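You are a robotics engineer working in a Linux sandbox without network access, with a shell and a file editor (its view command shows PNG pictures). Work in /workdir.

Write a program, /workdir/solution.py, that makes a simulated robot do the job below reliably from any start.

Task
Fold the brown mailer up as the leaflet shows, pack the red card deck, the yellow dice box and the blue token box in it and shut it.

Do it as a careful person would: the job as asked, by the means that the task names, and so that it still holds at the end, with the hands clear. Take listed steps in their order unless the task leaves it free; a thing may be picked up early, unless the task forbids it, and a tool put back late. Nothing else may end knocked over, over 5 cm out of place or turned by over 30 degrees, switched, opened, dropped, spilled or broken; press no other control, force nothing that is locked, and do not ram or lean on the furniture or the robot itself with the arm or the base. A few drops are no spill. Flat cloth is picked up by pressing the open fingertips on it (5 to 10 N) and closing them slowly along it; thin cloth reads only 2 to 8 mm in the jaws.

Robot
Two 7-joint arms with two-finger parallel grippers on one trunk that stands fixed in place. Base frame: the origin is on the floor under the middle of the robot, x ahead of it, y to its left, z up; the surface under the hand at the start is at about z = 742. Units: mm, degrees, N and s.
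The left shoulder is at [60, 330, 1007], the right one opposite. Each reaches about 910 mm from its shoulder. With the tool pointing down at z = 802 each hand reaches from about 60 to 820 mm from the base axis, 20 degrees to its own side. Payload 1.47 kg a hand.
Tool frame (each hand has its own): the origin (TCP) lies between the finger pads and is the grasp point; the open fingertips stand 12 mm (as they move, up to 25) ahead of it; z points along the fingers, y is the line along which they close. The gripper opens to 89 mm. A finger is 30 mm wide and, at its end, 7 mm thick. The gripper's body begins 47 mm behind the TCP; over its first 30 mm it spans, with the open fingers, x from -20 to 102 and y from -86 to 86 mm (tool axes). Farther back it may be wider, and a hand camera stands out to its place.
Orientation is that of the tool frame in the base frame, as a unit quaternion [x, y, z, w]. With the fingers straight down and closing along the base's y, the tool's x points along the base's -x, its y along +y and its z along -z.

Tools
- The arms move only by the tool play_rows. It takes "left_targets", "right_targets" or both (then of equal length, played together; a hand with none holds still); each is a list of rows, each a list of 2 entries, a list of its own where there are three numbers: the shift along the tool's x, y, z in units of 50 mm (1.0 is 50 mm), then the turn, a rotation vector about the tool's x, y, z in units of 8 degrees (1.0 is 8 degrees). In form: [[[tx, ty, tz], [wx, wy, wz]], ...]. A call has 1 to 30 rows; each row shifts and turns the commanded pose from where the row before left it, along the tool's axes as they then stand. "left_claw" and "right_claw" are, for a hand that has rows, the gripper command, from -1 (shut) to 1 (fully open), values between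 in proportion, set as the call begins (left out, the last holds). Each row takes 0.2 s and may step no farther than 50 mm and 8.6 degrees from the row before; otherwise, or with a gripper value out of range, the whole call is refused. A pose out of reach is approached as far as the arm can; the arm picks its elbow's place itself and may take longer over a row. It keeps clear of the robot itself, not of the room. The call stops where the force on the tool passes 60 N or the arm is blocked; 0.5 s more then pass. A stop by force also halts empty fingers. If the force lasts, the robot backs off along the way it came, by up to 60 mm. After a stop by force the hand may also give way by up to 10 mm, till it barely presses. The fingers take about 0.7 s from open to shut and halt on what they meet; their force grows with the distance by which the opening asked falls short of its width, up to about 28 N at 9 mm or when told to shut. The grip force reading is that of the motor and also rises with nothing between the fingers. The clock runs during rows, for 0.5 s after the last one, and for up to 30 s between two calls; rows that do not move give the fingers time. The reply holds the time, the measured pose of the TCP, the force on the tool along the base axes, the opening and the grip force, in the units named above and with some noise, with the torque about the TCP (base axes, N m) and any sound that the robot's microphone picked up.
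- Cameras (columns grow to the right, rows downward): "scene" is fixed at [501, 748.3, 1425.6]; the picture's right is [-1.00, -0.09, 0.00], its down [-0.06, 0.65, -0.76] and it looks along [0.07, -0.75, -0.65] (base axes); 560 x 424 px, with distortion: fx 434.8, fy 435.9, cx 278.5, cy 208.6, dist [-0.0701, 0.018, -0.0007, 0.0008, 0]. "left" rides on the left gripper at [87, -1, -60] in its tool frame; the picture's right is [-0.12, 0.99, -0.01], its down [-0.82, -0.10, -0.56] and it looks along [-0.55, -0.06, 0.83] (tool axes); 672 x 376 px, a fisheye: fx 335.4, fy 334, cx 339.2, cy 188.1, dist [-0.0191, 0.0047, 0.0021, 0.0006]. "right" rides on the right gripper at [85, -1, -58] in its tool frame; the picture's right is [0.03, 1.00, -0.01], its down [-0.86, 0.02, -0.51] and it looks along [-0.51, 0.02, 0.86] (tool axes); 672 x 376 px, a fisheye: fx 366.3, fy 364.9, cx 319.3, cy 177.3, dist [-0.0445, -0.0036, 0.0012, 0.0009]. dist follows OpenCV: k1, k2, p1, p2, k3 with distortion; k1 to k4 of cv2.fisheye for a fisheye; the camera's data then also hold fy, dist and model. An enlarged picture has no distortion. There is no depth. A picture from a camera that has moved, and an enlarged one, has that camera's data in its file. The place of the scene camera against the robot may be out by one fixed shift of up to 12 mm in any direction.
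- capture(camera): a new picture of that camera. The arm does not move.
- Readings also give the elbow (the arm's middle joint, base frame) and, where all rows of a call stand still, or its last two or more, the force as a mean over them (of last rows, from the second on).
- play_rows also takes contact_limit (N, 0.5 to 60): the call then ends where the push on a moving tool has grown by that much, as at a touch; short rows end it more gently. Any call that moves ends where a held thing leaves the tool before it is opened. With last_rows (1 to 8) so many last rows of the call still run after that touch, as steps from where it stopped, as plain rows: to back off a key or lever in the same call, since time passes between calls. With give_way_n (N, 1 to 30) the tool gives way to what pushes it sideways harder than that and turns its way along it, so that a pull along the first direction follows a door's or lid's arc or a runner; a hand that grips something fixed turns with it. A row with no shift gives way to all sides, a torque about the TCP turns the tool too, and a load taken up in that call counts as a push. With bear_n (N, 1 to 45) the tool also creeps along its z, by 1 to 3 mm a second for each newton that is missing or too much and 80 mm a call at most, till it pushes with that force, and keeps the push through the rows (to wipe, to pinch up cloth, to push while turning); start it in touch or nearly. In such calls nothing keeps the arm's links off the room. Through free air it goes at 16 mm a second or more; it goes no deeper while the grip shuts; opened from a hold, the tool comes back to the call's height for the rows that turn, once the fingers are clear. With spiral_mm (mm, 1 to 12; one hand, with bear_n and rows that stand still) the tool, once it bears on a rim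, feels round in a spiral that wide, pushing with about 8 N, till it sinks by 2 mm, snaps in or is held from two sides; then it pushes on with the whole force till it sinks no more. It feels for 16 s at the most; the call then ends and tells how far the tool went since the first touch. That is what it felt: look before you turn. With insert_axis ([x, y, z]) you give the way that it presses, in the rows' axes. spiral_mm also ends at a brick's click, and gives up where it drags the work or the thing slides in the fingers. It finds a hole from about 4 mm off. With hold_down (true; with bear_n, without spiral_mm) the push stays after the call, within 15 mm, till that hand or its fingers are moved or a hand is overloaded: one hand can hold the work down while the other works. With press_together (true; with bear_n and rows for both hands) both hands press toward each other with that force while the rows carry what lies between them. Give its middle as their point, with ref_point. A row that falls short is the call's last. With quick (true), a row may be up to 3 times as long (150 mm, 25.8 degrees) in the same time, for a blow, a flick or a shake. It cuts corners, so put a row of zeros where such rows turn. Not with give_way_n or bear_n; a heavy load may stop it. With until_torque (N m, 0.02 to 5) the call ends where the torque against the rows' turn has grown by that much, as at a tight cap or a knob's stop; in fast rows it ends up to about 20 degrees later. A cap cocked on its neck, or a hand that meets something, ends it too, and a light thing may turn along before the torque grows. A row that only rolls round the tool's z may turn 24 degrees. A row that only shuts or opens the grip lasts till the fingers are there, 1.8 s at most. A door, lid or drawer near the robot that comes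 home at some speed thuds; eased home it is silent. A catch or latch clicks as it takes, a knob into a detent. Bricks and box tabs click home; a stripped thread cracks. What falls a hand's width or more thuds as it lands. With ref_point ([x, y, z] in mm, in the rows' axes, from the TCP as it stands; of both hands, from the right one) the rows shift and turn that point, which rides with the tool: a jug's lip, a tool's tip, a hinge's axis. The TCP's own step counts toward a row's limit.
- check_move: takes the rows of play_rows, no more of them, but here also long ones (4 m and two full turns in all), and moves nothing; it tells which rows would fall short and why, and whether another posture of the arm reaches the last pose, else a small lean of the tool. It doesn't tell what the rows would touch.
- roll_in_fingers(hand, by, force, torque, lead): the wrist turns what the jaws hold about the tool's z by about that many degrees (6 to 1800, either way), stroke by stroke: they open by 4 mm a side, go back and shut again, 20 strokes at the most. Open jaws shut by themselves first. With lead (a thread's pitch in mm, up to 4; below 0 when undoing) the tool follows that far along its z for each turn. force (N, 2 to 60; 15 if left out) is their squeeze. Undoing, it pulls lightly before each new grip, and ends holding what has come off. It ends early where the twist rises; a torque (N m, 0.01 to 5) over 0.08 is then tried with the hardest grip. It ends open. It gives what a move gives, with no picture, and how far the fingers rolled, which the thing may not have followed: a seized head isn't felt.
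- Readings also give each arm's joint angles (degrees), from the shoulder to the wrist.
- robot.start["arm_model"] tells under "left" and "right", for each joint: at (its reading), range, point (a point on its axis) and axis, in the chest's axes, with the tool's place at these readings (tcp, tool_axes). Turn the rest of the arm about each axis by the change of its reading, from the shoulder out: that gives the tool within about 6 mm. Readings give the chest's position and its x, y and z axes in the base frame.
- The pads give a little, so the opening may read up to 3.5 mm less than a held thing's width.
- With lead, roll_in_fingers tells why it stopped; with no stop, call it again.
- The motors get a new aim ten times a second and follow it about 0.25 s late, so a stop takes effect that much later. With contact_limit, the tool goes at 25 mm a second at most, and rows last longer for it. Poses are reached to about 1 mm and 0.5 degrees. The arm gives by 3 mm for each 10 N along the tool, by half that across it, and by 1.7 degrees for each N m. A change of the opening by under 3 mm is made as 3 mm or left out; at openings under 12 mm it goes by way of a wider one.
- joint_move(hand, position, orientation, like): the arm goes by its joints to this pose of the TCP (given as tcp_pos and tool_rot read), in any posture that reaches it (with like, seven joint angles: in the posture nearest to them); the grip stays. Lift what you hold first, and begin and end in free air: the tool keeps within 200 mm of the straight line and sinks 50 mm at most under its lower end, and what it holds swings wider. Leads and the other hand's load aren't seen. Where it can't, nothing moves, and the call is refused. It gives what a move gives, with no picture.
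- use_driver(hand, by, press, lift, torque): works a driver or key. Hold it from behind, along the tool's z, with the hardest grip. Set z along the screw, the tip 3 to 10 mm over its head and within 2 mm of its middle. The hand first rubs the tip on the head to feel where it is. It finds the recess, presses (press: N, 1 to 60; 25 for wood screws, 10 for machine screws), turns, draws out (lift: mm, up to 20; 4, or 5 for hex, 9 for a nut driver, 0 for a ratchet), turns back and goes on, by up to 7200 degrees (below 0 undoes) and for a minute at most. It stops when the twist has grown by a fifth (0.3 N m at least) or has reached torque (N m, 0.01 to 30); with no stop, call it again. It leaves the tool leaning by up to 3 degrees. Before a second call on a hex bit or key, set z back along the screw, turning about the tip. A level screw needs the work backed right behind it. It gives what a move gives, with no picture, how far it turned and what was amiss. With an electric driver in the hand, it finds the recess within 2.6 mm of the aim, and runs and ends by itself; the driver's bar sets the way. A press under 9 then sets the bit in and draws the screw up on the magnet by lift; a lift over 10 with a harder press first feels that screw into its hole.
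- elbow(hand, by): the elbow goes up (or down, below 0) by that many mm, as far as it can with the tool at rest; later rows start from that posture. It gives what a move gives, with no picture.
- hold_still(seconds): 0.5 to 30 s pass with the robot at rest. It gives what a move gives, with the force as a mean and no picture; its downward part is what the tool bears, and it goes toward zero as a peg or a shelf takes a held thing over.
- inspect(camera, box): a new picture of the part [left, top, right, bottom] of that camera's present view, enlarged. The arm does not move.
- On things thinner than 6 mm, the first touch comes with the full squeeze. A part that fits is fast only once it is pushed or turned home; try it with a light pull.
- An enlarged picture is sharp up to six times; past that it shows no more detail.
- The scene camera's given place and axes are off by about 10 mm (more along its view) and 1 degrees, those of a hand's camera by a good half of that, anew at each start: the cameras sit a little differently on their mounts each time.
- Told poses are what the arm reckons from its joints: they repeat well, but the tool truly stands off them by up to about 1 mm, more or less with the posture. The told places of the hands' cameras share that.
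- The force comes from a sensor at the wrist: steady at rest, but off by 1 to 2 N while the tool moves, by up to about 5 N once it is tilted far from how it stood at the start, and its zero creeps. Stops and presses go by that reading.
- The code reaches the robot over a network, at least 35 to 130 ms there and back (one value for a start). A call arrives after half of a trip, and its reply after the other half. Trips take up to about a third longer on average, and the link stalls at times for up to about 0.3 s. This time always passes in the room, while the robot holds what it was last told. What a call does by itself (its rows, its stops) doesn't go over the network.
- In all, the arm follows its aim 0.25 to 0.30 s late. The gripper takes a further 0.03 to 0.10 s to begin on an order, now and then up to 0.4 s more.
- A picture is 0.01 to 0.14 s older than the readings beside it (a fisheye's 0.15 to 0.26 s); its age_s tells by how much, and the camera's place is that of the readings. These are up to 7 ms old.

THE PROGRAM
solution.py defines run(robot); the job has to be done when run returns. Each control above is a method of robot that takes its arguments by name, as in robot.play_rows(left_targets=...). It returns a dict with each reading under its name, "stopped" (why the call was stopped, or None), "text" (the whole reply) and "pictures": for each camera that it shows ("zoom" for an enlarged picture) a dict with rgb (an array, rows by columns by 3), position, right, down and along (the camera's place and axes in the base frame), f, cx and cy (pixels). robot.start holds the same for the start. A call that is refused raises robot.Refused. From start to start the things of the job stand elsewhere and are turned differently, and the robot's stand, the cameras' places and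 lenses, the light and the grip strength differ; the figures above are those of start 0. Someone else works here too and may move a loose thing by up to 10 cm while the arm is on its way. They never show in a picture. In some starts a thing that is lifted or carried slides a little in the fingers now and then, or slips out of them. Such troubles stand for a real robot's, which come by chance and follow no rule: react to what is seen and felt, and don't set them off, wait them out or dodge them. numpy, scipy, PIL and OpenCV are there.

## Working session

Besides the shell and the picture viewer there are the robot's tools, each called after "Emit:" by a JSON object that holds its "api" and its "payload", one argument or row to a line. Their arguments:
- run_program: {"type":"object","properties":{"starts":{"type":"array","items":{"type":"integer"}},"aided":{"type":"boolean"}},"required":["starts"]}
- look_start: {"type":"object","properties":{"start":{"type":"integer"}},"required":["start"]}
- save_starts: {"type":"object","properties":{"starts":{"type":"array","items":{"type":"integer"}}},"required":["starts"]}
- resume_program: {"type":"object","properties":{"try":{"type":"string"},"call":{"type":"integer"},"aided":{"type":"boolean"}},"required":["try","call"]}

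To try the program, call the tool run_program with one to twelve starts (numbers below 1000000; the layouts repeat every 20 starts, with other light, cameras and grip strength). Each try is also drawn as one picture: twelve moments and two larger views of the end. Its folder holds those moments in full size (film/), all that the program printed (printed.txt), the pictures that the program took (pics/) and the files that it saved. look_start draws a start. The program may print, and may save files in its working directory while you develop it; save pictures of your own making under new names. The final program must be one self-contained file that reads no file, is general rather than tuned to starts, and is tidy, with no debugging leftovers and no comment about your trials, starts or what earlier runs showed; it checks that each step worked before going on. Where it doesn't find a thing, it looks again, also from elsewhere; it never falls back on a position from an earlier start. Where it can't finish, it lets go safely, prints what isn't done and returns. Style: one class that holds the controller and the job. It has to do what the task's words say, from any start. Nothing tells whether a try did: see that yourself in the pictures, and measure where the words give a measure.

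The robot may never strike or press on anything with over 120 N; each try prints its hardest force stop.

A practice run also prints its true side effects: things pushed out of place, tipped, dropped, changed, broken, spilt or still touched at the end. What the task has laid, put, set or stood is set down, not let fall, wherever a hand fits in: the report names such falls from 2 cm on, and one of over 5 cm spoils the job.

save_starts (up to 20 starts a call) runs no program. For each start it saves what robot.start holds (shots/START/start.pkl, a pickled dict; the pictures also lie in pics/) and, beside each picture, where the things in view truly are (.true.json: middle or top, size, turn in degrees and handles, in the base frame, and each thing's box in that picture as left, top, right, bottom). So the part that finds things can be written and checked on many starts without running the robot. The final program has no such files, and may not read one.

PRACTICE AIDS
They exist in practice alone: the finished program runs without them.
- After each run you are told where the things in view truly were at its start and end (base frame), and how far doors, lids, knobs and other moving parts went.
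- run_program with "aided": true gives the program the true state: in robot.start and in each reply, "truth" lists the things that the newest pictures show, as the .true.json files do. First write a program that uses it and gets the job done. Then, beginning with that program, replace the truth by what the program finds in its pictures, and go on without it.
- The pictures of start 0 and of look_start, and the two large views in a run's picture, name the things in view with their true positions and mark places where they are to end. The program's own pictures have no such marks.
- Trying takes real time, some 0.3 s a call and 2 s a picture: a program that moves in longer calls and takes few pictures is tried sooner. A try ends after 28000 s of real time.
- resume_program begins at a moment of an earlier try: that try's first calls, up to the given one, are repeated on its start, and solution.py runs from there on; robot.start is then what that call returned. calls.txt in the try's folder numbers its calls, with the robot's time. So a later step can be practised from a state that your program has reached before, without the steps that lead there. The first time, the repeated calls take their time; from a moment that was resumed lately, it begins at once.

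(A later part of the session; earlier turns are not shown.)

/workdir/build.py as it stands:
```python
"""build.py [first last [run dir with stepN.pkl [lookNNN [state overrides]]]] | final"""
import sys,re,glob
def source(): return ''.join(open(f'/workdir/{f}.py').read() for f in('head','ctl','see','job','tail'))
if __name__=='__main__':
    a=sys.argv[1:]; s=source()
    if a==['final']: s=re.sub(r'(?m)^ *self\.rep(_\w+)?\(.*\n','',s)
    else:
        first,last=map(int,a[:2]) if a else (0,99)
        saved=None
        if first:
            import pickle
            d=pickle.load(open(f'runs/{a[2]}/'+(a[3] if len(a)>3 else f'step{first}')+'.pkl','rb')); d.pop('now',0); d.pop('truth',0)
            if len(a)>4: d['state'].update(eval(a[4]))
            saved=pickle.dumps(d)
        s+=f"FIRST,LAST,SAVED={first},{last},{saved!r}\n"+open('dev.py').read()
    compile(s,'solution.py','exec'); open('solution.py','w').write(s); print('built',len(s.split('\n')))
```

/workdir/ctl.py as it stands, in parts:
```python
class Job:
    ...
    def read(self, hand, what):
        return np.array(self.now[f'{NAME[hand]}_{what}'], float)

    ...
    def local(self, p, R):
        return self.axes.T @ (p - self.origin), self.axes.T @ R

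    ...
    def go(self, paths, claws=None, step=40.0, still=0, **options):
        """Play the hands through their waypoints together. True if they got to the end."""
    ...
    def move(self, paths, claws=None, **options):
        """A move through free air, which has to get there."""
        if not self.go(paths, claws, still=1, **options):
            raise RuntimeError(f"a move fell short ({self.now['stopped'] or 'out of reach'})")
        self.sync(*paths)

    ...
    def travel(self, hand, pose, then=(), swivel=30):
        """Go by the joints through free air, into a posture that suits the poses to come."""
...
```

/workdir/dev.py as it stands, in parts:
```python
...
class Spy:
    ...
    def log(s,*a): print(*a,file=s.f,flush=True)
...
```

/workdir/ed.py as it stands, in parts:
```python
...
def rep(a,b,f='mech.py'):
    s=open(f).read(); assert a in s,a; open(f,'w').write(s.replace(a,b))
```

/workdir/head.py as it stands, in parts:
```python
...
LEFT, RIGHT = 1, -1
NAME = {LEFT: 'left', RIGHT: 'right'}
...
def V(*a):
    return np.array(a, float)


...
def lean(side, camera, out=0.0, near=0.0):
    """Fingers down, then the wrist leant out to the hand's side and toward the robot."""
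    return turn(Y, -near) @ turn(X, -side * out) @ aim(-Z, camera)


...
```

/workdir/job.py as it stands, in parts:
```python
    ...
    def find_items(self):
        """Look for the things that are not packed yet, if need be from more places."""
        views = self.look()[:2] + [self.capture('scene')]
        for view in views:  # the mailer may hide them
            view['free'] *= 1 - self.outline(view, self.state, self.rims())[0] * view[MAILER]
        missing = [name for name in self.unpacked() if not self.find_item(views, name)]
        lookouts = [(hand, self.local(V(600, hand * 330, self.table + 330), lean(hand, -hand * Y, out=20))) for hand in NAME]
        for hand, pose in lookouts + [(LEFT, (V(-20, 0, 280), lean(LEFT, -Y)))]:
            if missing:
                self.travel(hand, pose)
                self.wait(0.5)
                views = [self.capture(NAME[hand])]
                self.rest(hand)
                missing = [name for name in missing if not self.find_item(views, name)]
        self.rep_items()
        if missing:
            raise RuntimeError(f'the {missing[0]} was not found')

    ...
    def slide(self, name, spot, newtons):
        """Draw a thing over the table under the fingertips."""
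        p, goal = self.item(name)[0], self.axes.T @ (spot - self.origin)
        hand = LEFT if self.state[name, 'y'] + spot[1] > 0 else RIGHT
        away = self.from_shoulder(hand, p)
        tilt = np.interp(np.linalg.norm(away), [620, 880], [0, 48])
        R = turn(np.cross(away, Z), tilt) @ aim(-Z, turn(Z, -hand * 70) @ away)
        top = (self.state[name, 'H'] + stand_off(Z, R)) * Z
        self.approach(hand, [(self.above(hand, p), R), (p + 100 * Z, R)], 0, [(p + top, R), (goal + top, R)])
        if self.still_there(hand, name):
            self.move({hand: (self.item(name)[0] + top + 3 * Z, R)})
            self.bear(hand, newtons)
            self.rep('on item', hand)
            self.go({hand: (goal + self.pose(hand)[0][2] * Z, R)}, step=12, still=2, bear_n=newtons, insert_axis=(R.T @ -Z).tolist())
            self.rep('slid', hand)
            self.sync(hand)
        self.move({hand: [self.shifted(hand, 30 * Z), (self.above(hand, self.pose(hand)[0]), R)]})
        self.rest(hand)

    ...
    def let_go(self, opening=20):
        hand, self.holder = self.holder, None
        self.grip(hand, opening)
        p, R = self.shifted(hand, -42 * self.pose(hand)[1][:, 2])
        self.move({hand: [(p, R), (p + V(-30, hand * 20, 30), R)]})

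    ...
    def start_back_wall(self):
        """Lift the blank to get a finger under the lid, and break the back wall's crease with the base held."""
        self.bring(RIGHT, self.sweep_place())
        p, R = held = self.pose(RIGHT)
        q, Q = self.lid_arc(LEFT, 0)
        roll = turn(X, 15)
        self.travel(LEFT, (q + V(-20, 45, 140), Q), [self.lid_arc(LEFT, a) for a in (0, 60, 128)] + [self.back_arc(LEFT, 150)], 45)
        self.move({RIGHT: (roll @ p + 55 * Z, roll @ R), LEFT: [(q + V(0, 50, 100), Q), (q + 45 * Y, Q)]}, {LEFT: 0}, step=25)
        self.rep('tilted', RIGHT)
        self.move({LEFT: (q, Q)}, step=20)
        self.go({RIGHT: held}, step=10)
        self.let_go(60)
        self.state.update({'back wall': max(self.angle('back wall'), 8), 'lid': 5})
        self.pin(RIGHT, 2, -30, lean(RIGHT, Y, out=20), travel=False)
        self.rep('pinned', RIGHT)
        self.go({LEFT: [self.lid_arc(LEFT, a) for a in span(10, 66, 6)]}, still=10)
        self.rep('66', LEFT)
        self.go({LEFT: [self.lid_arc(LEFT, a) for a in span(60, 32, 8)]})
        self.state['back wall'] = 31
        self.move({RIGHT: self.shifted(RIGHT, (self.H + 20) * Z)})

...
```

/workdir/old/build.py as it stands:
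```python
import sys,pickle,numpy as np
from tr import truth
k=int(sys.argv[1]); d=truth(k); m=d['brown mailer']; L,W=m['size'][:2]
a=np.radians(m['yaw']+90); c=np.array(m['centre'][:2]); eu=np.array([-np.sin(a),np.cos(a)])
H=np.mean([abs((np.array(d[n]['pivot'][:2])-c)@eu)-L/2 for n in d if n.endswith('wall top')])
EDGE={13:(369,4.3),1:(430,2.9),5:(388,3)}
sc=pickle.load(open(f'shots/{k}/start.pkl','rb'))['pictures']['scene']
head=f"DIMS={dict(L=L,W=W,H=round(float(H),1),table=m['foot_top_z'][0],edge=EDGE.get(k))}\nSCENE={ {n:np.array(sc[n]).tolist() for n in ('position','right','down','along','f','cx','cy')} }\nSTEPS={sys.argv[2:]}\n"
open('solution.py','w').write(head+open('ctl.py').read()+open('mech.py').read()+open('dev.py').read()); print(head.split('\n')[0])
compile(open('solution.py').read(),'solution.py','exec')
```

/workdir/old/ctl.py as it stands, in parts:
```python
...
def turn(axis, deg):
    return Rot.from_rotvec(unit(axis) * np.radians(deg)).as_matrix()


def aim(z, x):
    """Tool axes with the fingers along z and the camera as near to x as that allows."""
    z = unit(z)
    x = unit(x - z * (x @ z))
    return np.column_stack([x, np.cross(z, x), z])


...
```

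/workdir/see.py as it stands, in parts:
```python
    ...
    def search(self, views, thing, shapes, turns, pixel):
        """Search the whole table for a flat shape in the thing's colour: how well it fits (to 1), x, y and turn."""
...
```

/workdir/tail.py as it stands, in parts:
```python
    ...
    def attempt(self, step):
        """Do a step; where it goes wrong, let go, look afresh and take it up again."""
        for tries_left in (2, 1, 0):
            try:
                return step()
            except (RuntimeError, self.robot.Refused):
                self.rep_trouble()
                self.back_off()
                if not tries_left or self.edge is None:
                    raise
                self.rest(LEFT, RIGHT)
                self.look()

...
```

View /workdir/m.png

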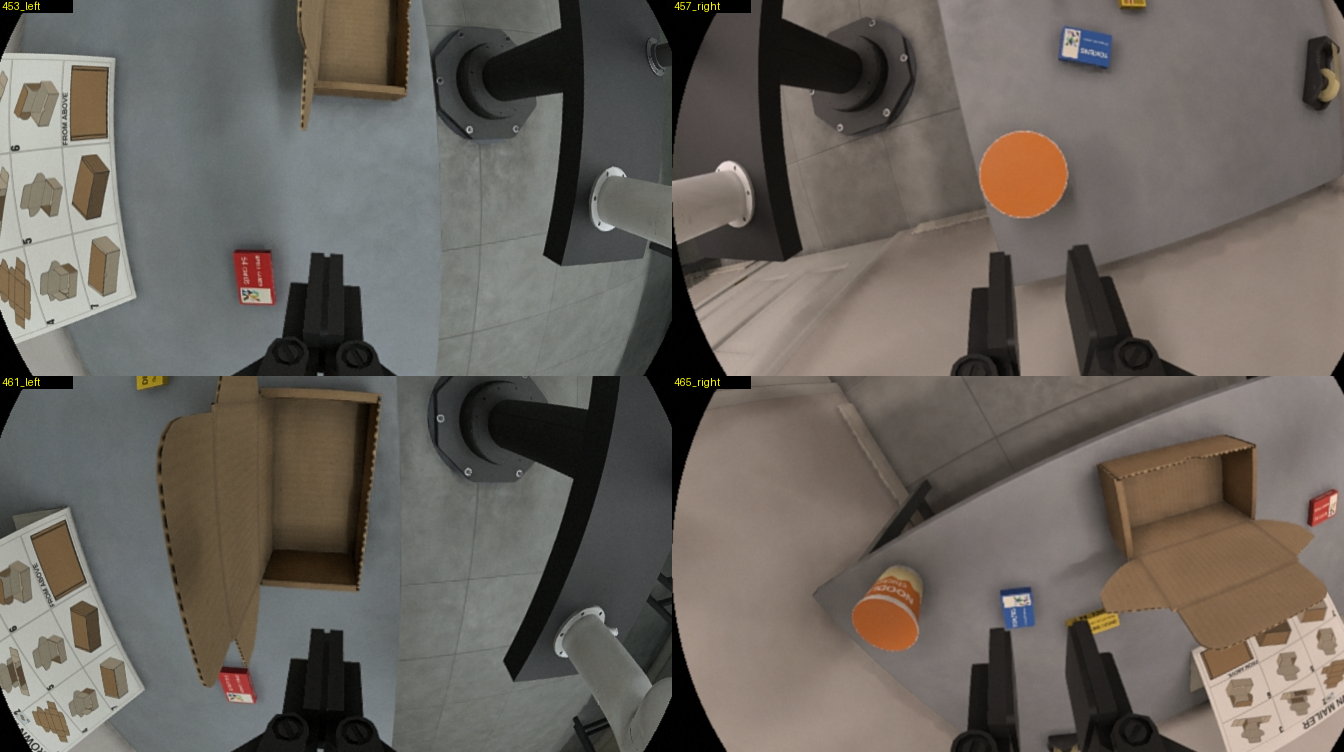

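```bash
cd /workdir && cat ed.py && python3 - <<'E'
from ed import *
rep("""        lookouts = [(hand, self.local(V(600, hand * 330, self.table + 330), lean(hand, -hand * Y, out=20))) for hand in NAME]
        for hand, pose in lookouts + [(LEFT, (V(-20, 0, 280), lean(LEFT, -Y)))]:
            if missing:
                self.travel(hand, pose)
""","""        for hand, y in ((RIGHT, -100), (LEFT, 100), (RIGHT, -280), (LEFT, 280)):
            if missing:  # from over the lid, the camera sees both behind it and into the mailer
                p = V(min(self.origin[0] + self.W / 2, 620), np.clip(self.origin[1], -70, 110) + y, self.table + 330)
                self.travel(hand, self.local(p, lean(hand, -hand * Y, out=20)))
""",'job.py')
E
grep -n "== " runs/053_start17/log.txt | tail -3; python3 build.py 8 99 053_start17
```

```text
"""ed.sub(file, name, text): replace method(s) by name; text may hold several methods"""
import re
def put(text,f='mech.py'):
    s=open(f).read()
    for m in re.split(r'(?m)^(?=    def )',text.strip('\n')+'\n'):
        if not m.strip(): continue
        n=re.match(r'    def (\w+)',m)[1]; m=m.rstrip('\n')+'\n\n'
        k=re.search(r'(?ms)^    def '+n+r'\(.*?(?=^    def |^    # ----|\Z)',s)
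        s=s[:k.start()]+m+s[k.end():] if k else s+m
    open(f,'w').write(s)
def rep(a,b,f='mech.py'):
    s=open(f).read(); assert a in s,a; open(f,'w').write(s.replace(a,b))
83:== 6 rolling the left side wall after call 289
101:== 7 setting the mailer down after call 347
104:== 8 packing the red card deck after call 359
built 1543
```

```bash
cd /workdir && python3 build.py
```

```text
built 1543
```

Emit:
{"api": "run_program", "payload": {
  "starts": [17,0,2],
  "aided": true
}}

```text
start 17: the program ran to its end; ended at 842 s after 583 calls; force stops 1, the hardest at 60 N; side effects: none; picture: runs/054_start17/film.png
truly, at the start (base frame, mm): brown mailer middle [566.0, 239.0, 732.0], turned -90.0 degrees; red card deck middle [739.0, 499.0, 739.0], turned 95.0 degrees; brown mailer inside top [570.0, 239.0, 734.0], turned -90.0 degrees; yellow dice box middle [832.0, 37.0, 739.0], turned -87.0 degrees; blue token box middle [657.0, -134.0, 739.0], turned 168.0 degrees; brown mailer left front ear middle [475.0, 364.0, 732.0], turned to -0.0 degrees (shut 90.0, open 0.0); brown mailer right inner wall middle [567.0, 17.0, 732.0], turned to 0.0 degrees (shut 90.0, open 0.0); brown mailer front wall middle [474.0, 239.0, 732.0], turned to -0.0 degrees (shut 90.0, open 0.0); brown mailer right wall top middle [566.0, 57.0, 732.0], turned to 0.0 degrees (shut 90.0, open 0.0); brown mailer right front ear middle [475.0, 113.0, 732.0], turned to -0.0 degrees (shut 90.0, open 0.0); brown mailer right outer wall middle [566.0, 97.0, 732.0], turned to -0.0 degrees (shut 90.0, open 0.0); brown mailer left outer wall middle [566.0, 380.0, 732.0], turned to -0.0 degrees (shut 90.0, open 0.0); brown mailer left wall top middle [565.0,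 421.0, 732.0], turned to 0.0 degrees (shut 90.0, open 0.0); brown mailer left inner wall middle [565.0, 461.0, 732.0], turned to 0.0 degrees (shut 90.0, open 0.0); brown mailer right back ear middle [657.0, 113.0, 732.0], turned to 0.0 degrees (shut 90.0, open 0.0); brown mailer left back ear middle [657.0, 365.0, 732.0], turned to 0.0 degrees (shut 90.0, open 0.0)
truly, at the end (base frame, mm): brown mailer right wall top middle [571.0, 5.0, 806.0], turned to 86.1 degrees (shut 90.0, open 0.0); brown mailer left wall top middle [564.0, 208.0, 806.0], turned to 86.7 degrees (shut 90.0, open 0.0); brown mailer right lid wing middle [570.0, 16.0, 779.0], turned to 94.5 degrees (shut 90.0, open 0.0); brown mailer left lid wing middle [565.0, 198.0, 779.0], turned to 94.1 degrees (shut 90.0, open 0.0); brown mailer left outer wall middle [564.0, 211.0, 769.0], turned to 89.6 degrees (shut 90.0, open 0.0); brown mailer right outer wall middle [571.0, 2.0, 769.0], turned to 89.6 degrees (shut 90.0, open 0.0); brown mailer right inner wall middle [571.0, 9.0, 770.0], turned to 93.4 degrees (shut 90.0, open 0.0); brown mailer left inner wall middle [564.0, 204.0, 770.0], turned to 92.8 degrees (shut 90.0, open 0.0); brown mailer lid middle [568.0, 107.0, 807.0], turned to 88.3 degrees (shut 90.0, open 0.0); brown mailer tuck flap middle [515.0, 105.0, 774.0], turned to 91.4 degrees (shut 90.0, open 0.0); brown mailer front wall middle [512.0, 105.0, 769.0], turned to 89.3 degrees (shut 90.0, open 0.0); noodle cup middle [604.0, -327.0, 782.0], turned 161.0 degrees; brown mailer back wall middle [622.0, 108.0, 769.0], turned to 91.0 degrees (shut 90.0, open 0.0)
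truly, parts that move: brown mailer left front ear turns from 90 (shut) to 0 (open) degrees: -0 at the start, -69.1 to 154.3 on the way, 89.5 at the end; brown mailer right inner wall turns from 90 (shut) to 0 (open) degrees: 0 at the start, 0 to 105 on the way, 93.4 at the end; brown mailer front wall turns from 90 (shut) to 0 (open) degrees: -0 at the start, -0 to 159 on the way, 89.3 at the end; brown mailer right wall top turns from 90 (shut) to 0 (open) degrees: 0 at the start, -0.2 to 98.5 on the way, 86.1 at the end; brown mailer right front ear turns from 90 (shut) to 0 (open) degrees: -0 at the start, -69.1 to 153.1 on the way, 89.5 at the end; brown mailer right outer wall turns from 90 (shut) to 0 (open) degrees: -0 at the start, -0 to 90.3 on the way, 89.6 at the end; brown mailer left outer wall turns from 90 (shut) to 0 (open) degrees: -0 at the start, -0 to 90.4 on the way, 89.6 at the end; brown mailer left wall top turns from 90 (shut) to 0 (open) degrees: 0 at the start, 0 to 98.3 on the way, 86.7 at the end
cpu 33

start 0: the program ran to its end; ended at 758 s after 508 calls; force stops 0; side effects: none; picture: runs/054_start0/film.png
truly, at the start (base frame, mm): brown mailer middle [495.0, 3.0, 743.0], turned -50.0 degrees; red card deck middle [476.0, 301.0, 750.0], turned -136.0 degrees; brown mailer inside top [498.0, 5.0, 745.0], turned -50.0 degrees; yellow dice box middle [572.0, -310.0, 750.0], turned -157.0 degrees; blue token box middle [754.0, -122.0, 749.0], turned -141.0 degrees; brown mailer left wall top middle [383.0, 138.0, 743.0], turned to 0.0 degrees (shut 90.0, open 0.0); brown mailer left back ear middle [490.0, 158.0, 743.0], turned to 0.0 degrees (shut 90.0, open 0.0); brown mailer left outer wall middle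 [408.0, 108.0, 743.0], turned to -0.0 degrees (shut 90.0, open 0.0); brown mailer left inner wall middle [358.0, 168.0, 743.0], turned to 0.0 degrees (shut 90.0, open 0.0); brown mailer left lid wing middle [569.0, 213.0, 743.0], turned to 0.0 degrees (shut 90.0, open 0.0); brown mailer left front ear middle [343.0, 37.0, 743.0], turned to -0.0 degrees (shut 90.0, open 0.0); brown mailer back wall middle [569.0, 64.0, 743.0], turned to -0.0 degrees (shut 90.0, open 0.0); brown mailer right front ear middle [499.0, -153.0, 743.0], turned to -0.0 degrees (shut 90.0, open 0.0); brown mailer front wall middle [420.0, -59.0, 743.0], turned to 0.0 degrees (shut 90.0, open 0.0); brown mailer lid middle [643.0, 125.0, 743.0], turned to -0.0 degrees (shut 90.0, open 0.0); brown mailer right outer wall middle [581.0, -102.0, 743.0], turned to -0.0 degrees (shut 90.0, open 0.0)
truly, at the end (base frame, mm): brown mailer right wall top middle [489.0, -96.0, 816.0], turned to 88.8 degrees (shut 90.0, open 0.0); brown mailer left wall top middle [490.0, 97.0, 816.0], turned to 85.5 degrees (shut 90.0, open 0.0); brown mailer right lid wing middle [489.0, -85.0, 789.0], turned to 95.8 degrees (shut 90.0, open 0.0); brown mailer left lid wing middle [491.0, 87.0, 789.0], turned to 93.2 degrees (shut 90.0, open 0.0); brown mailer right outer wall middle [489.0, -100.0, 780.0], turned to 89.6 degrees (shut 90.0, open 0.0); brown mailer right inner wall middle [489.0, -93.0, 780.0], turned to 90.6 degrees (shut 90.0, open 0.0); brown mailer left outer wall middle [490.0, 100.0, 780.0], turned to 89.6 degrees (shut 90.0, open 0.0); brown mailer left inner wall middle [490.0, 93.0, 780.0], turned to 93.9 degrees (shut 90.0, open 0.0); brown mailer lid middle [490.0, 0.0, 816.0], turned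 to 88.2 degrees (shut 90.0, open 0.0); brown mailer tuck flap middle [432.0, 1.0, 784.0], turned to 91.5 degrees (shut 90.0, open 0.0); brown mailer front wall middle [429.0, 1.0, 779.0], turned to 89.3 degrees (shut 90.0, open 0.0); brown mailer back wall middle [550.0, 0.0, 779.0], turned to 91.1 degrees (shut 90.0, open 0.0); energy drink can middle [524.0, -484.0, 803.0], turned 140.0 degrees
truly, parts that move: brown mailer left wall top turns from 90 (shut) to 0 (open) degrees: 0 at the start, 0 to 98.4 on the way, 85.5 at the end; brown mailer left back ear turns from 90 (shut) to 0 (open) degrees: 0 at the start, -47 to 149.1 on the way, 90 at the end; brown mailer left outer wall turns from 90 (shut) to 0 (open) degrees: -0 at the start, -0.1 to 90.3 on the way, 89.6 at the end; brown mailer left inner wall turns from 90 (shut) to 0 (open) degrees: 0 at the start, 0 to 109.2 on the way, 93.9 at the end; brown mailer left lid wing turns from 90 (shut) to 0 (open) degrees: 0 at the start, -5 to 160.4 on the way, 93.2 at the end; brown mailer left front ear turns from 90 (shut) to 0 (open) degrees: -0 at the start, -78.9 to 154.2 on the way, 89.5 at the end; brown mailer back wall turns from 90 (shut) to 0 (open) degrees: -0 at the start, -0 to 154.5 on the way, 91.1 at the end; brown mailer right front ear turns from 90 (shut) to 0 (open) degrees: -0 at the start, -78.9 to 156.3 on the way, 89.5 at the end
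cpu 27

start 2: the program ran to its end; ended at 836 s after 566 calls; force stops 1, the hardest at 82 N; side effects: none; picture: runs/054_start2/film.png
truly, at the start (base frame, mm): brown mailer middle [563.0, 63.0, 735.0], turned -58.0 degrees; red card deck middle [647.0, -353.0, 742.0], turned 108.0 degrees; brown mailer inside top [567.0, 65.0, 737.0], turned -58.0 degrees; yellow dice box middle [644.0, -247.0, 742.0], turned 19.0 degrees; blue token box middle [672.0, 356.0, 742.0], turned -144.0 degrees; brown mailer right front ear middle [555.0, -92.0, 735.0], turned to -0.0 degrees (shut 90.0, open 0.0); brown mailer left wall top middle [471.0, 209.0, 735.0], turned to 0.0 degrees (shut 90.0, open 0.0); brown mailer left inner wall middle [452.0, 239.0, 735.0], turned to 0.0 degrees (shut 90.0, open 0.0); brown mailer left outer wall middle [490.0, 179.0, 735.0], turned to -0.0 degrees (shut 90.0, open 0.0); brown mailer left front ear middle [420.0, 122.0, 735.0], turned to -0.0 degrees (shut 90.0, open 0.0); brown mailer right wall top middle [656.0, -84.0, 735.0], turned to 0.0 degrees (shut 90.0, open 0.0); brown mailer right inner wall middle [675.0, -114.0, 735.0], turned to 0.0 degrees (shut 90.0, open 0.0); brown mailer right outer wall middle [636.0, -53.0, 735.0], turned to -0.0 degrees (shut 90.0, open 0.0); brown mailer front wall middle [487.0, 14.0, 735.0], turned to 0.0 degrees (shut 90.0, open 0.0); brown mailer left back ear middle [572.0, 217.0, 735.0], turned to 0.0 degrees (shut 90.0, open 0.0); brown mailer back wall middle [640.0, 111.0, 735.0], turned to -0.0 degrees (shut 90.0, open 0.0)
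truly, at the end (base frame, mm): brown mailer right wall top middle [515.0, -38.0, 801.0], turned to 87.5 degrees (shut 90.0, open 0.0); brown mailer left wall top middle [514.0, 164.0, 801.0], turned to 87.6 degrees (shut 90.0, open 0.0); brown mailer right lid wing middle [515.0, -29.0, 777.0], turned to 92.3 degrees (shut 90.0, open 0.0); brown mailer left lid wing middle [515.0, 153.0, 777.0], turned to 95.9 degrees (shut 90.0, open 0.0); brown mailer right outer wall middle [515.0, -41.0, 768.0], turned to 89.6 degrees (shut 90.0, open 0.0); brown mailer left outer wall middle [514.0, 167.0, 768.0], turned to 89.6 degrees (shut 90.0, open 0.0); brown mailer right inner wall middle [515.0, -34.0, 769.0], turned to 91.9 degrees (shut 90.0, open 0.0); brown mailer left inner wall middle [514.0, 160.0, 769.0], turned to 91.7 degrees (shut 90.0, open 0.0); brown mailer lid middle [515.0, 63.0, 801.0], turned to 88.5 degrees (shut 90.0, open 0.0); brown mailer tuck flap middle [459.0, 63.0, 772.0], turned to 91.1 degrees (shut 90.0, open 0.0); brown mailer front wall middle [456.0, 63.0, 768.0], turned to 89.2 degrees (shut 90.0, open 0.0); brown mailer back wall middle [572.0, 63.0, 768.0], turned to 91.1 degrees (shut 90.0, open 0.0)
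truly, parts that move: brown mailer right front ear turns from 90 (shut) to 0 (open) degrees: -0 at the start, -78.9 to 157.1 on the way, 89.5 at the end; brown mailer left wall top turns from 90 (shut) to 0 (open) degrees: 0 at the start, 0 to 98.6 on the way, 87.6 at the end; brown mailer left inner wall turns from 90 (shut) to 0 (open) degrees: 0 at the start, 0 to 109.4 on the way, 91.7 at the end; brown mailer left outer wall turns from 90 (shut) to 0 (open) degrees: -0 at the start, -0 to 90.4 on the way, 89.6 at the end; brown mailer left front ear turns from 90 (shut) to 0 (open) degrees: -0 at the start, -78.9 to 155.9 on the way, 89.5 at the end; brown mailer right wall top turns from 90 (shut) to 0 (open) degrees: 0 at the start, -0.2 to 98.4 on the way, 87.5 at the end; brown mailer right inner wall turns from 90 (shut) to 0 (open) degrees: 0 at the start, 0 to 109.7 on the way, 91.9 at the end; brown mailer right outer wall turns from 90 (shut) to 0 (open) degrees: -0 at the start, -0 to 90.4 on the way, 89.6 at the end
cpu 34
```

```bash
cd /workdir && cat > sm.py <<'E'
"""sm.py run-prefix: the unusual lines of each log"""
import sys,glob,re
for d in sorted(glob.glob(f'runs/{sys.argv[1]}*')):
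    L=open(d+'/log.txt').read().split('\n'); print('#####',d); step=''; shown=''
    cnt={}
    for l in L:
        if l.startswith('=='): step=l.split()[1]; cnt={}; continue
        m=re.match(r'\[\d+ \d+s\] (\S+)',l); tag=m[1] if m else ''
        cnt[tag]=cnt.get(tag,0)+1; odd=False
        if tag=='LOOK':
            e=re.search(r'err\[(.*?)\]',l); odd=float(l.split()[3])<0.7 or bool(e and max(abs(float(x)) for x in e[1].split())>3.5)
        elif tag in('RETRY','TROUBLE','caught'): odd=True
        elif l.startswith('   #'): odd=not re.search(r'left the tool|as was asked|heard: click',l) or 'thud' in l
        elif 'Error' in l or 'Refused' in l: odd=True
        elif m:
            e=re.search(r'M=\[(.*?)\] (\S+)',l)
            odd=bool(e and tag not in('dragged','tilted') and (max(abs(float(x)) for x in e[1].split()[:2])>12 or abs(float(e[2]))>7))
            odd|=tag in('astride','150','b115','87','grasp','squared','b154','pinched') and cnt[tag]>1+(tag=='pinched' and step=='13')
            odd|=tag=='far' and cnt[tag]>2
        if odd: print(step,re.sub(r'\s+',' ',l)[:int(sys.argv[2]) if len(sys.argv)>2 else 190])
    print('last',re.sub(r'\s+',' ',[l for l in L if l][-1])[:150], '| slides',sum('] slide' in l for l in L),'drags',sum('dragged' in l for l in L))
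E
python3 sm.py 054
```

```text
##### runs/054_start0
last [508 757s] LOOK 0.99 [489.9 0.9 -0.8] err[-0.1 0.9 -0.8] LWT=90(86) LIW=90(94) LLW=90(93) RLW=90(96) | slides 2 drags 1
##### runs/054_start17
1  # 107 ['stopped (right hand): the force on the tool passed its limit at 60 N (the readings are from after th']
8 [361 541s] slid r:[ 1.4 -228.2 19.9] f[ 0.9 -0.3 6.8] o0 RIW=94 RWT=86 M=[-47.1 -7.6 1.1] -31 t0
last [583 841s] LOOK 0.99 [567.4 107.2 1.6] err[ 0.4 0.2 -0.4] LWT=90(87) LIW=90(93) LLW=90(94) RWT=90(86) RIW=90(93) RLW=90(94) | slides 5 drags 1
##### runs/054_start2
2  raise RuntimeError('the mailer is not where it was to be held')
2 RuntimeError: the mailer is not where it was to be held
2 [120 164s] RETRY l:[326.7 8.3 17.8] f[-0.3 0.3 -0.7] o0 r:[ 44.6 -28.6 6.6] f[-7.5 -2.4 22.4] o0 FW=94 RFE=-43 M=[ 1.4 -2. 0.8] -0 t0
2 [145 203s] pinched r:[-58.5 -49.9 43.9] f[ 0.2 -0.6 0.1] o3 LFE=-43 RFE=-43 M=[-0.4 -1.7 0.8] -1 t0
5  # 254 ['stopped in row 6 (left hand): the force on the tool passed its limit at 82 N (the readings are from ']
5  raise RuntimeError(f"a move fell short ({self.now['stopped'] or 'out of reach'})")
5 RuntimeError: a move fell short (stopped in row 6 (left hand): the force on the tool passed its limit at 82 N (the readings are from after the stop); the commanded pose is now the measured o
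5 [254 398s] RETRY l:[-51.2 50.4 72.6] f[0.2 0.7 5.1] o0 r:[ -5.5 -234.7 9.9] f[-0. -0.8 0.3] o0 BW=80 FW=92 LBE=87 RFE=92 M=[3.5 0.5 0.8] -1 t0
last [566 836s] LOOK 1.00 [512.7 63. 0.1] err[-1.3 0. 0.1] LLW=90(96) | slides 0 drags 2
```

View /workdir/runs/054_start2/film.png

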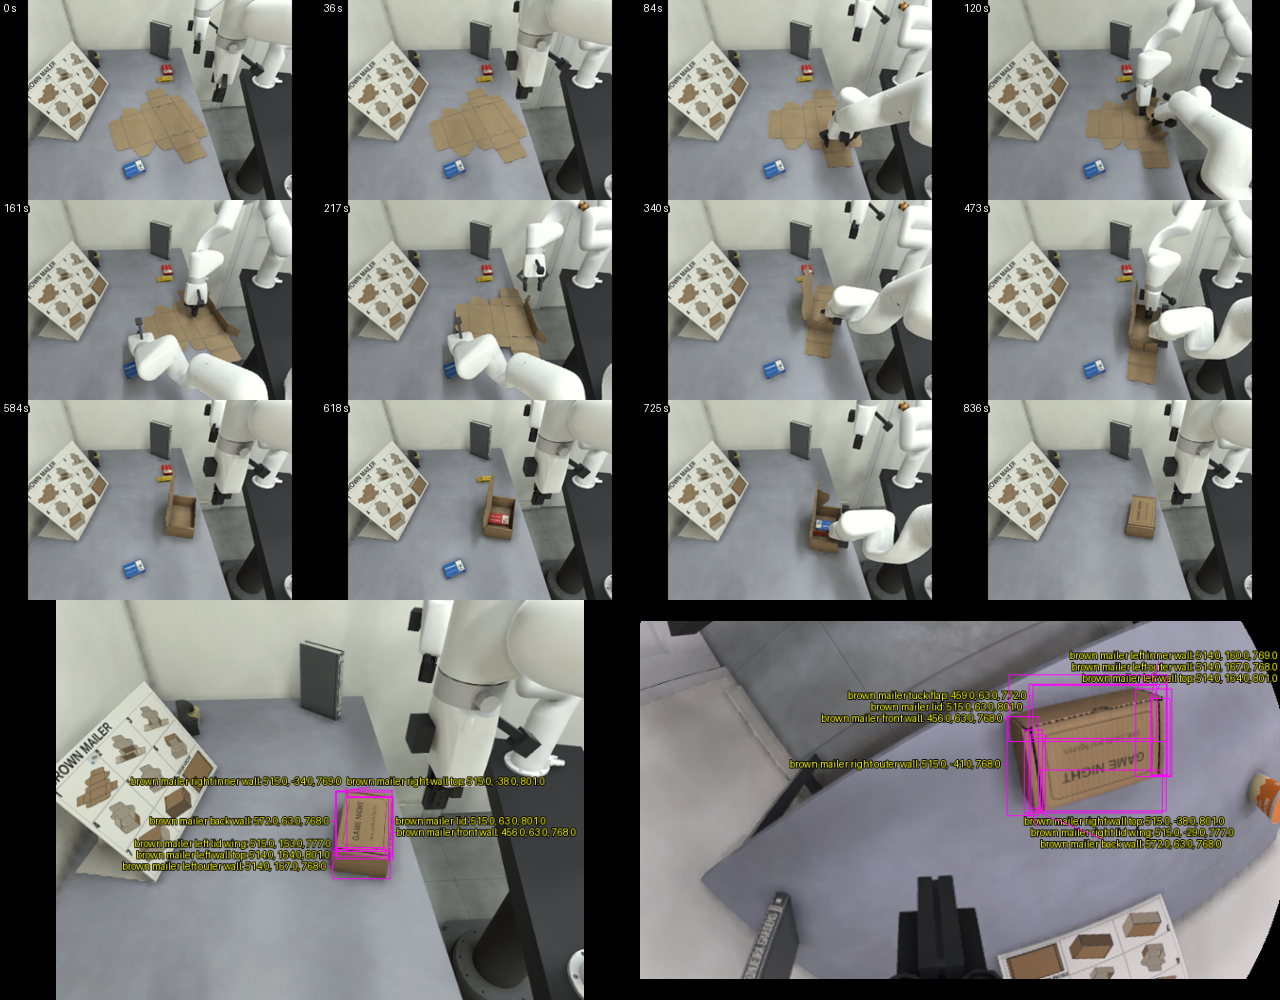

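```bash
cd /workdir && sed -n '/== 5/,/== 6/p' runs/054_start2/log.txt | sed 's/  */ /g' | cut -c1-210 | head -30; grep -n "^ *25[0-6] " runs/054_start2/calls.txt | cut -c1-220; echo; sed -n '/== 1/,/== 2/p' runs/054_start17/log.txt | sed 's/  */ /g' | cut -c1-210 | sed -n '20,34p';  grep -n "^ *10[4-9] " runs/054_start17/calls.txt | cut -c1-220; sed -n '/== 8/,/== 9/p' runs/054_start17/log.txt | sed 's/  */ /g' | cut -c1-170 | head -20
```

```text
== 5 rolling the right side wall after call 249
 # 251 ['stopped in row 5 (left hand): the held thing left the tool; the commanded pose is now the measured o']
 # 254 ['stopped in row 6 (left hand): the force on the tool passed its limit at 82 N (the readings are from ']
de
 self.move({-hand: held}, step=12)
 ~~~~~~~~~^^^^^^^^^^^^^^^^^^^^^^^^
 File "solution.py", line 251, in move
 raise RuntimeError(f"a move fell short ({self.now['stopped'] or 'out of reach'})")
RuntimeError: a move fell short (stopped in row 6 (left hand): the force on the tool passed its limit at 82 N (the readings are from after the stop); the commanded pose is now the measured one)

[254 398s] RETRY l:[-51.2 50.4 72.6] f[0.2 0.7 5.1] o0 r:[ -5.5 -234.7 9.9] f[-0. -0.8 0.3] o0 BW=80 FW=92 LBE=87 RFE=92 M=[3.5 0.5 0.8] -1 t0
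[-82.6 30. 87.6 148. 0.6 27.8 -87.3] [ -49.3 46.9 60.5 135.4 19.1 17.3 -147.5]
[266 418s] LOOK 0.99 [492.8 132.8 -0.7] err[-1.2 -0.2 0.3] FW=83 BW=81 LWT=3 LFE=88(91) LBE=89(87) RFE=88(92) RBE=90(85)
[271 422s] LOOK 0.98 [492.9 133.1 -0.7] err[-1.1 0.1 0.3] FW=84 BW=81 LWT=3(0) LFE=87(91) LBE=91(87) RFE=88(92)
[274 428s] pinched l:[-57.6 49.6 43.9] f[ 0.1 0.4 -0. ] o3 BW=80 LBE=87 RBE=85 RFE=92 M=[1.1 1. 0.8] 1 t0
[279 430s] LOOK 0.91 [490.3 132.3 0.2] err[-0.7 0.3 0.2] BW=81 LWT=3 LFE=87(91) LBE=90(87) RFE=88(92) RBE=90(85)
[283 437s] down r:[ -5.3 -234. 9.5] f[-0.2 -0.6 0.4] o0 l:[-57.4 49.1 44.9] f[ 0.5 0.4 -0.2] o3 BW=79 LBE=87 RBE=85 RFE=92 RIW=5 ROW=8 RWT=5 M=[ 1.7 -0.3 2.8] -0 t1
[284 441s] 85 r:[ -7.4 -121.2 120. ] f[ 0.1 -0.9 0.1] o0 LBE=87 RBE=88 RFE=92 RIW=6 ROW=83 RWT=7 M=[ 0.7 -1.3 1.8] -0 t1
[290 452s] squared r:[ 61. -121.7 131.8] f[ 0.9 -1. 0.2] o3 LBE=87 RBE=86 RLW=-5 ROW=38 M=[-0.3 -1.3 1.8] -0 t0
[292 455s] left r:[ 30.1 -197.2 221.7] f[-0.4 -1. 0.3] o24 LBE=87 RFE=92 M=[ 0.7 -1.3 1.8] -0 t0
[296 456s] LOOK 0.94 [488.9 131.7 -0.2] err[-2.1 0.7 -0.2] LWT=3 LFE=87(91) LBE=90(87) ROW=37 RWT=4 RLW=-3 RFE=89(92)
[301 468s] astride r:[ -4. -82.9 48.1] f[-0.4 -0.5 2. ] o65 LBE=87 RFE=92 RIW=11 RWT=96 M=[2.1 0.3 1.8] 0 t0
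[305 473s] b154 r:[ -4.2 -90.5 20.6] f[-0. 1. 2.5] o36 LBE=87 RIW=53 RWT=98 M=[2.1 0.3 1.8] 0 t0
[306 474s] o22 -8 r:[ -4.5 -95.4 19.6] f[-0.3 2.4 2.7] o24 LBE=87 RIW=67 RWT=95 M=[ 2.1 -0.7 0.8] 0 t0
[307 476s] o0 -3 r:[ -4.5 -98.6 20.3] f[-0.9 3.4 3.9] o18 LBE=87 RWT=78 M=[ 2.1 -0.7 0.8] 0 t0
[308 477s] o0 6 r:[ -5.8 -105.8 21.1] f[-0.9 8.1 3. ] o10 LBE=87 RIW=110 RWT=70 M=[ 1.1 -3.7 1.8] -1 t0
[311 482s] off r:[ -4.6 -102.2 88.8] f[-0.4 -0.2 0.3] o30 LBE=87 RIW=102 RWT=77 M=[2.1 0.3 1.8] 0 t0
 # 314 ['heard: click, click']
[315 489s] seated r:[ -1.4 -96.3 67.8] f[-2.7 -3.6 15.3] o0 LBE=87 RIW=92 M=[2.1 0.3 1.8] 0 t0
[321 493s] LOOK 0.96 [489.1 132. -0.2] err[-1.9 -0. -0.2] LFE=87(91) LBE=90(87) RLW=-3 RFE=87(90)
250:250 392.7 s joint_move
251:251 394.1 s play_rows
252:252 395.4 s play_rows
253:253 396.4 s play_rows
254:254 398.1 s play_rows
255:255 400.0 s play_rows
256:256 403.4 s play_rows

[75 103s] LOOK 0.99 [566.4 239. 0. ] err[ 0.4 -0. 0. ]
[76] items 0.00 red err[ 1.7 -0.3 -0.1 -1.1 -2.1] yel err[ 0.6 -0.5 -0.3 -3.4 -1.6] blu err[-0.6 -0.9 -1. -0.9 -2.7]
[81 108s] LOOK 0.99 [566.2 238.9 0.1] err[ 0.2 -0.1 0.1]
 # 84 ['stopped in row 12 (left hand): the held thing left the tool; the commanded pose is now the measured ']
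[85 117s] dragged l:[ 4.1 138. -8.4] f[ 1.7 3. 12.7] o82 M=[ 4.5 -7.8 1.1] 2 t0
 # 86 ['stopped in row 2 (left hand): the held thing left the tool; the commanded pose is now the measured o']
[94 126s] LOOK 0.99 [548.6 132.7 11.2] err[ 0.6 -0.3 0.2]
[101 135s] LOOK 0.98 [551.6 134.9 11.2] err[-0.4 -0.1 0.2]
[104 146s] 80 l:[-76.2 29.3 57.5] f[-4.1 1.4 -2.5] o0 r:[ 41.5 -43.8 1.8] f[-2.2 -2.1 27. ] o0 FW=76 M=[4.9 2.2 1.1] -2 t0
[105 148s] 150 l:[-10.5 28.3 40.3] f[-7.5 2. 7.9] o0 r:[ 41.6 -43.8 1.8] f[-1.7 -2. 27.1] o0 FW=141 LFE=-9 RFE=-9 M=[4.9 2.2 1.1] -2 t0
 # 107 ['stopped (right hand): the force on the tool passed its limit at 60 N (the readings are from after th']
[108 156s] far l:[ 1.8 27.7 26.3] f[-3.3 1.6 6.4] o0 r:[ 42.6 -43.9 2.6] f[-1. -1.1 3.5] o0 FW=158 LFE=-69 RFE=-69 M=[7.8 1.6 1.1] -2 t0
[116 169s] LOOK 0.99 [560.5 138.8 8.7] err[ 0.5 -0.2 -0.3] FW=96(92) LFE=-39 RFE=-39(-36)
== 2 raising the back wall after call 116
== 10 packing the blue token box after call 457
104:104 145.5 s play_rows
105:105 148.2 s play_rows
106:106 150.0 s play_rows
107:107 151.4 s hold_still
108:108 155.6 s hold_still
109:109 158.0 s play_rows
== 8 packing the red card deck after call 345
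[349 520s] LOOK 0.98 [572.2 108.3 -0.3] err[ 1.2 0.3 -0.3] LWT=90(87) RWT=90(86) RIW=90(94)
[354] items 0.00 red err[ 1.8 -0.5 -0.3 -1.3 -2. ] yel err[ 1.2 -0.4 -0.4 -2.6 -3.1] blu err[ 0.3 -0. -0.9 -0.8 0.2]
[354 527s] slide yellow dice box to [ 570. -120. 730.9] LIW=93 LWT=87 RIW=94 RWT=86 M=[-1.2 -0.3 1.1] 0 t0
[358] items 1.00 yel err[ 1.8 -0.7 -0.5 -3.9 -1.8]
[360 536s] on item r:[ 210.5 -161.4 19.5] f[-1.1 -0.7 4.1] o0 LWT=87 RIW=94 RWT=86 M=[-1.2 -0.3 1.1] 0 t0
[361 541s] slid r:[ 1.4 -228.2 19.9] f[ 0.9 -0.3 6.8] o0 RIW=94 RWT=86 M=[-47.1 -7.6 1.1] -31 t0
[367 547s] LOOK 0.99 [525.3 101.5 -31.3] err[ 0.3 0.5 -0.3] LWT=90(87) LIW=90(93) RWT=90(86) RIW=90(94)
[368] items 0.00 red err[ 2. -0.4 -0.2 -1.5 -2.2] yel err[ 2.5 0.8 -0.8 -0.8 -4.1] blu err[ 2.4 0.1 -1.2 2.2 -0.5]
[368 547s] slide yellow dice box to [ 580. -185. 730.9] LIW=93 LWT=87 RIW=94 RWT=86 M=[-0. -0.6 1.1] 0 t0
[372] items 1.00 yel err[ 0.7 -1.4 -0.6 -4.6 -0.2]
[374 559s] on item r:[ 153.7 -166.8 15.5] f[-0.2 -1.4 5. ] o0 RIW=94 RWT=86 M=[-0. -0.6 1.1] 0 t0
[375 561s] slid r:[ 195.8 -215.8 15.5] f[-0.2 -0.7 7.3] o0 LWT=87 RIW=94 RWT=86 M=[-0. -0.6 1.1] 0 t0
[381 566s] LOOK 0.98 [525.2 101.7 -31.2] err[ 0.2 0.7 -0.2] LWT=90(87) LIW=90(93) RWT=90(86) RIW=90(94)
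[386] items 0.00 red err[ 2.2 -0.5 -0.5 -1.5 -2.5] yel err[ 1.1 0.4 0.1 -2.4 -1. ] blu err[-0.3 -1.8 -2.4 0.1 -4.9]
[392 577s] LOOK 0.99 [524.8 101.6 -31.2] err[-0.2 0.6 -0.2] LWT=90(87) LIW=90(93) RWT=90(86)
[395 583s] pinched l:[-56.3 50.3 52.2] f[-0. 1.4 -0.4] o3 LIW=93 LWT=87 RIW=94 RWT=86 M=[-1.8 -0.6 1.1] 0 t0
[400 586s] LOOK 0.97 [570.5 110.4 -0.3] err[ 0.5 1.4 -0.3] LWT=90(87) LIW=90(93) RWT=90(86) RIW=90(94)
[407 592s] LOOK 0.99 [571. 109.9 -0.4] err[ 1. 0.9 -0.4] LWT=90(87) LIW=90(93) RWT=90(86) RIW=90(94)
[411 593s] LOOK 0.99 [571. 109.9 -0.4] err[ 1. 0.9 -0.4] LWT=90(87) LIW=90(93) RWT=90(86) RIW=90(94)
```

```bash
cd /workdir && grep -h tilted runs/05[34]*/log.txt | sed 's/  */ /g' | cut -c1-170; python3 - <<'E'
from ed import *
rep("""                let_go = re.search(r'row (\\d+).*left the tool', self.now['stopped'] or '')
                if self.carrying or not let_go:
                    return False
                first += int(let_go[1]) - 1
""","""                parted = re.search(r'row (\\d+) \\((\\w+).*left the tool', self.now['stopped'] or '')
                if not parted or self.carrying or parted[2] == NAME.get(self.holder):
                    return False
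                first += int(parted[1]) - 1  # the fingers only came off card that they had touched
""",'ctl.py')
rep("self.move({-hand: held}, step=12)","self.go({-hand: held}, step=5, contact_limit=12)",'job.py')
rep("self.go({RIGHT: held}, step=10)","self.go({RIGHT: held}, step=5, contact_limit=15)",'job.py')
rep("aim(-Z, turn(Z, -hand * 70) @ away)","aim(-Z, turn(Z, hand * (20 if self.walled else -70)) @ away)",'job.py')
rep("for tries_left in (2, 1, 0):","for tries_left in (3, 2, 1, 0):",'tail.py')
E
cat mock.py | head -70
```

```text
[107 145s] tilted r:[-54.2 -54.1 94.2] f[-0.8 -1.2 -1.2] o3 FW=86 LFE=-43 RFE=-43 RIW=2 ROW=4 RWT=2 M=[-0.3 1.2 53.8] -0 t16
[150 205s] tilted r:[-57.1 -60.1 93.6] f[ 0. -0.3 0.7] o3 FW=86 LFE=-44 RFE=-44 RIW=2 ROW=5 RWT=2 M=[-1.1 0.7 53.3] -0 t15
[120 169s] tilted r:[-62. -56.6 92.1] f[-1.2 -0.4 -0.5] o3 FW=87 LFE=-43 RFE=-43 RIW=2 ROW=5 RWT=2 M=[-1.5 0.7 53.4] -0 t16
[136 189s] tilted r:[-56.8 -61.4 92.9] f[ 0. -0.2 0.6] o3 FW=87 RFE=-36 RIW=2 ROW=5 RWT=2 M=[-1.7 0.8 53.1] -1 t16
[110 153s] tilted r:[-56.6 -59.7 84.5] f[ 0.3 -0.8 0.1] o0 FW=87 LFE=-43 RFE=-43 M=[ 2.9 -16.3 0.8] 5 t0
[152 211s] tilted r:[-56.1 -58.4 85.1] f[ 0.1 -0.8 -0.1] o3 FW=86 LFE=-43 RFE=-43 ROW=4 RWT=2 M=[ 1.2 1. 51.8] 0 t15
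"""Kinematic mock over the layouts: python3 mock.py "range(20)" [threshold scale]"""
import pickle,sys,inspect,build
from kin import Arm
from t1 import truth,trueH
exec(build.source())
np.set_printoptions(precision=0,suppress=True,linewidth=200)
EDG=pickle.load(open('edges.pkl','rb')); C,B=130,270
DIS={0:[(525,-495,C),(675,-525,B)],1:[(816,370,B),(675,-615,C)],2:[(750,600,C),(660,-540,B)],3:[(945,240,B),(540,-750,B),(411,-677,C)],4:[(810,-470,B),(714,-470,B),(457,-413,C)],5:[(750,660,B),(585,-510,B)],6:[(990,120,C),(570,-760,B)],7:[(615,615,B)],8:[(675,-650,B),(585,-660,B),(397,-588,B)],9:[(576,480,C),(810,-510,B)],10:[(900,-700,C)],11:[(816,486,C),(825,-534,C),(615,-600,B),(516,-600,B)],12:[(600,570,B),(675,-591,C)],13:[(1000,-400,C)],14:[(720,630,B),(750,-570,B)],15:[(840,444,B)],16:[(690,-690,B),(465,-744,B)],17:[(604,-327,C)],18:[(870,-444,C)],19:[(684,294,C),(810,195,C)]}
def seg(a,b,r0,r1,d=30): return span((*a,r0),(*b,r1),d)
def gap(A,B): return (np.linalg.norm(A[:,None,:3]-B[None,:,:3],axis=2)-A[:,None,3]-B[None,:,3]).min()
GB={}
def swivel(h,P):
    u=unit(P[4]-P[1]); up=unit(Z-u*u[2]); e=P[3]-P[1]
    return np.degrees(np.arctan2(e@np.cross(up,u)*(1 if h=='left' else -1),e@up))
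def card_gap(job,S):
    P=(S[:,:3]-job.origin)@job.axes; best=(1e3,'')
    for name,(c,n) in folded(job.state).items():
        if c[:,2].max()<8: continue
        e=np.roll(c,-1,0)-c; d=P[:,None]-c; t=((d*e).sum(2)/(e*e).sum(1)).clip(0,1); edge=np.linalg.norm(d-t[...,None]*e,axis=2).min(1)
        w=(d*np.cross(n,e)).sum(2); ins=(w>=0).all(1)|(w<=0).all(1); g=np.where(ins,np.abs(d[:,0]@n),edge)-S[:,3]-1.5; best=min(best,(g.min(),f'{name} r{S[g.argmin(),3]:.0f}'))
    return best
class Mock:
    class Refused(Exception): pass
    def __init__(s,k):
        st=pickle.load(open(f'shots/{k}/start.pkl','rb')); s.k=k; s.A={h:Arm(st['arm_model'][h]) for h in('left','right')}
        s.q={h:a.q0.copy() for h,a in s.A.items()}; s.g={h:89. for h in s.A}; s.t=0; s.log={}; s.cmd={h:a.fk(a.q0)[:2] for h,a in s.A.items()}; s.start=dict(s.reply(),arm_model=st['arm_model']); s.S={}
    def reply(s):
        r={'stopped':None,'text':'','time':s.t,'chest position':[0,0,1007]}
        for h,(p,R) in s.cmd.items(): r.update({h+'_tcp_pos':p,h+'_tool_rot':Rot.from_matrix(R).as_quat(),h+'_contact_force':np.random.randn(3)*9,h+'_opening':s.g[h]+3,h+'_joint angles':s.q[h],h+'_elbow':s.A[h].fk(s.q[h])[2][3]})
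        return r
    def spheres(s,h):
        p,R,P,A=s.A[h].fk(s.q[h]); g=round(s.g[h]); G=GB.setdefault(g,gripper_balls(g)) if g not in GB else GB[g]; G=np.hstack([G[:,:3]@R.T+p,G[:,3:]])
        k=P[4]+A[4]*240*np.sign((P[3]-P[4])@A[4])
        return np.vstack([G,seg(P[3],k,55,45),seg(k,P[4],42,45),seg(P[4],P[6]-R[:,2]*((P[6]-P[4])@R[:,2]),50,45)]),P
    def check(s,err,kind):
        j=s.job; f=sys._getframe(2); names=[]
        while f.f_code.co_name in('call','go','move','travel','rest','grip','bear','elbow','approach'): names.append(f.f_code.co_name); f=f.f_back
        where=(s.step,f.f_lineno-OFF,f.f_code.co_name+'.'+names[-1])
        def note(key,v,info=''): s.log[where+(key,)]=min(s.log.get(where+(key,),(1e3,'')),(round(float(v)),info))
        for h in s.A:
            if h in err or h not in s.S: s.S[h]=s.spheres(h)
        big=lambda a:a[a[:,3]>4.9]
        note('arms',gap(big(s.S['left'][0]),big(s.S['right'][0]))-15)
        for h in err:
            q=s.q[h]; a,P=s.S[h]; c=h[0].upper(); m=np.minimum(q-s.A[h].lim[:,0],s.A[h].lim[:,1]-q)
            note(c+'err',3-err[h]*300); note(c+'lim',m.min()-6,f'J{m.argmin()+1}')
            note(c+'body',min((np.hypot(np.maximum(a[:,0]-162,0),np.maximum(np.abs(a[:,2]-725)-15,0))-a[:,3]).min(),gap(np.vstack([big(a[:-20]),a[-5:]]),np.vstack([seg(P[0]-[0,0,260],P[0],60,60),seg(P[0],P[2],55,50)])))-20)
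            note(c+'tab',(a[a[:,3]>8.5,2]-a[a[:,3]>8.5,3]).min()-j.table-8)
            note(c+'wall',min((a[:,1]-a[:,3]).min(),P[2][1]-48)-min(-605,j.home[1]-600)-25)
            note(c+'dis',min((np.hypot(np.maximum(np.hypot(a[:,0]-x,a[:,1]-y)-50,0),np.maximum(a[:,2]-j.table-z,0))-a[:,3]).min() for x,y,z in DIS[s.k])-20)
            p_,_,_,A_=s.A[h].fk(q)
            if kind=='rows': note(c+'sing',150*np.linalg.svd(np.vstack([np.cross(A_,p_-P).T/300,A_.T]),compute_uv=False)[-1]-12,f'{q}')
            if kind=='joint': g=card_gap(j,a); note(c+'card',g[0]-20,g[1])
            elif 'move' in names and j.holder!={'L':1,'R':-1}[c]: g=card_gap(j,a[a[:,3]>5.5]); note(c+'card',g[0]-3,g[1])
    def play_rows(s,**k):
        hs=[h for h in s.A if h+'_targets' in k]
        for h in hs:
            if h+'_claw' in k: s.g[h]=(k[h+'_claw']+1)*44.5
        for i in range(len(k[hs[0]+'_targets'])):
            err={}
            for h in hs:
                t,w=map(np.array,k[h+'_targets'][i]); p,R=s.cmd[h]
                assert np.linalg.norm(t)<=1.0001 and np.linalg.norm(w)*8<=8.6,(t,w)
                s.cmd[h]=(p+R@t*50,R@Rot.from_rotvec(w*8,degrees=True).as_matrix())
                if np.abs([t,w]).max()>1e-4: s.q[h],err[h]=s.A[h].ik(s.q[h],*s.cmd[h])
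            s.t+=.2
            if err: s.check(err,'rows')
        s.t+=.6; return s.reply()
    def joint_move(s,hand,position,orientation,like):
        s.cmd[hand]=(V(*position),Rot.from_quat(orientation).as_matrix()); q,e=s.A[hand].ik(like,*s.cmd[hand],n=60); s.t+=1+np.abs(q-s.q[hand]).max()/40
```

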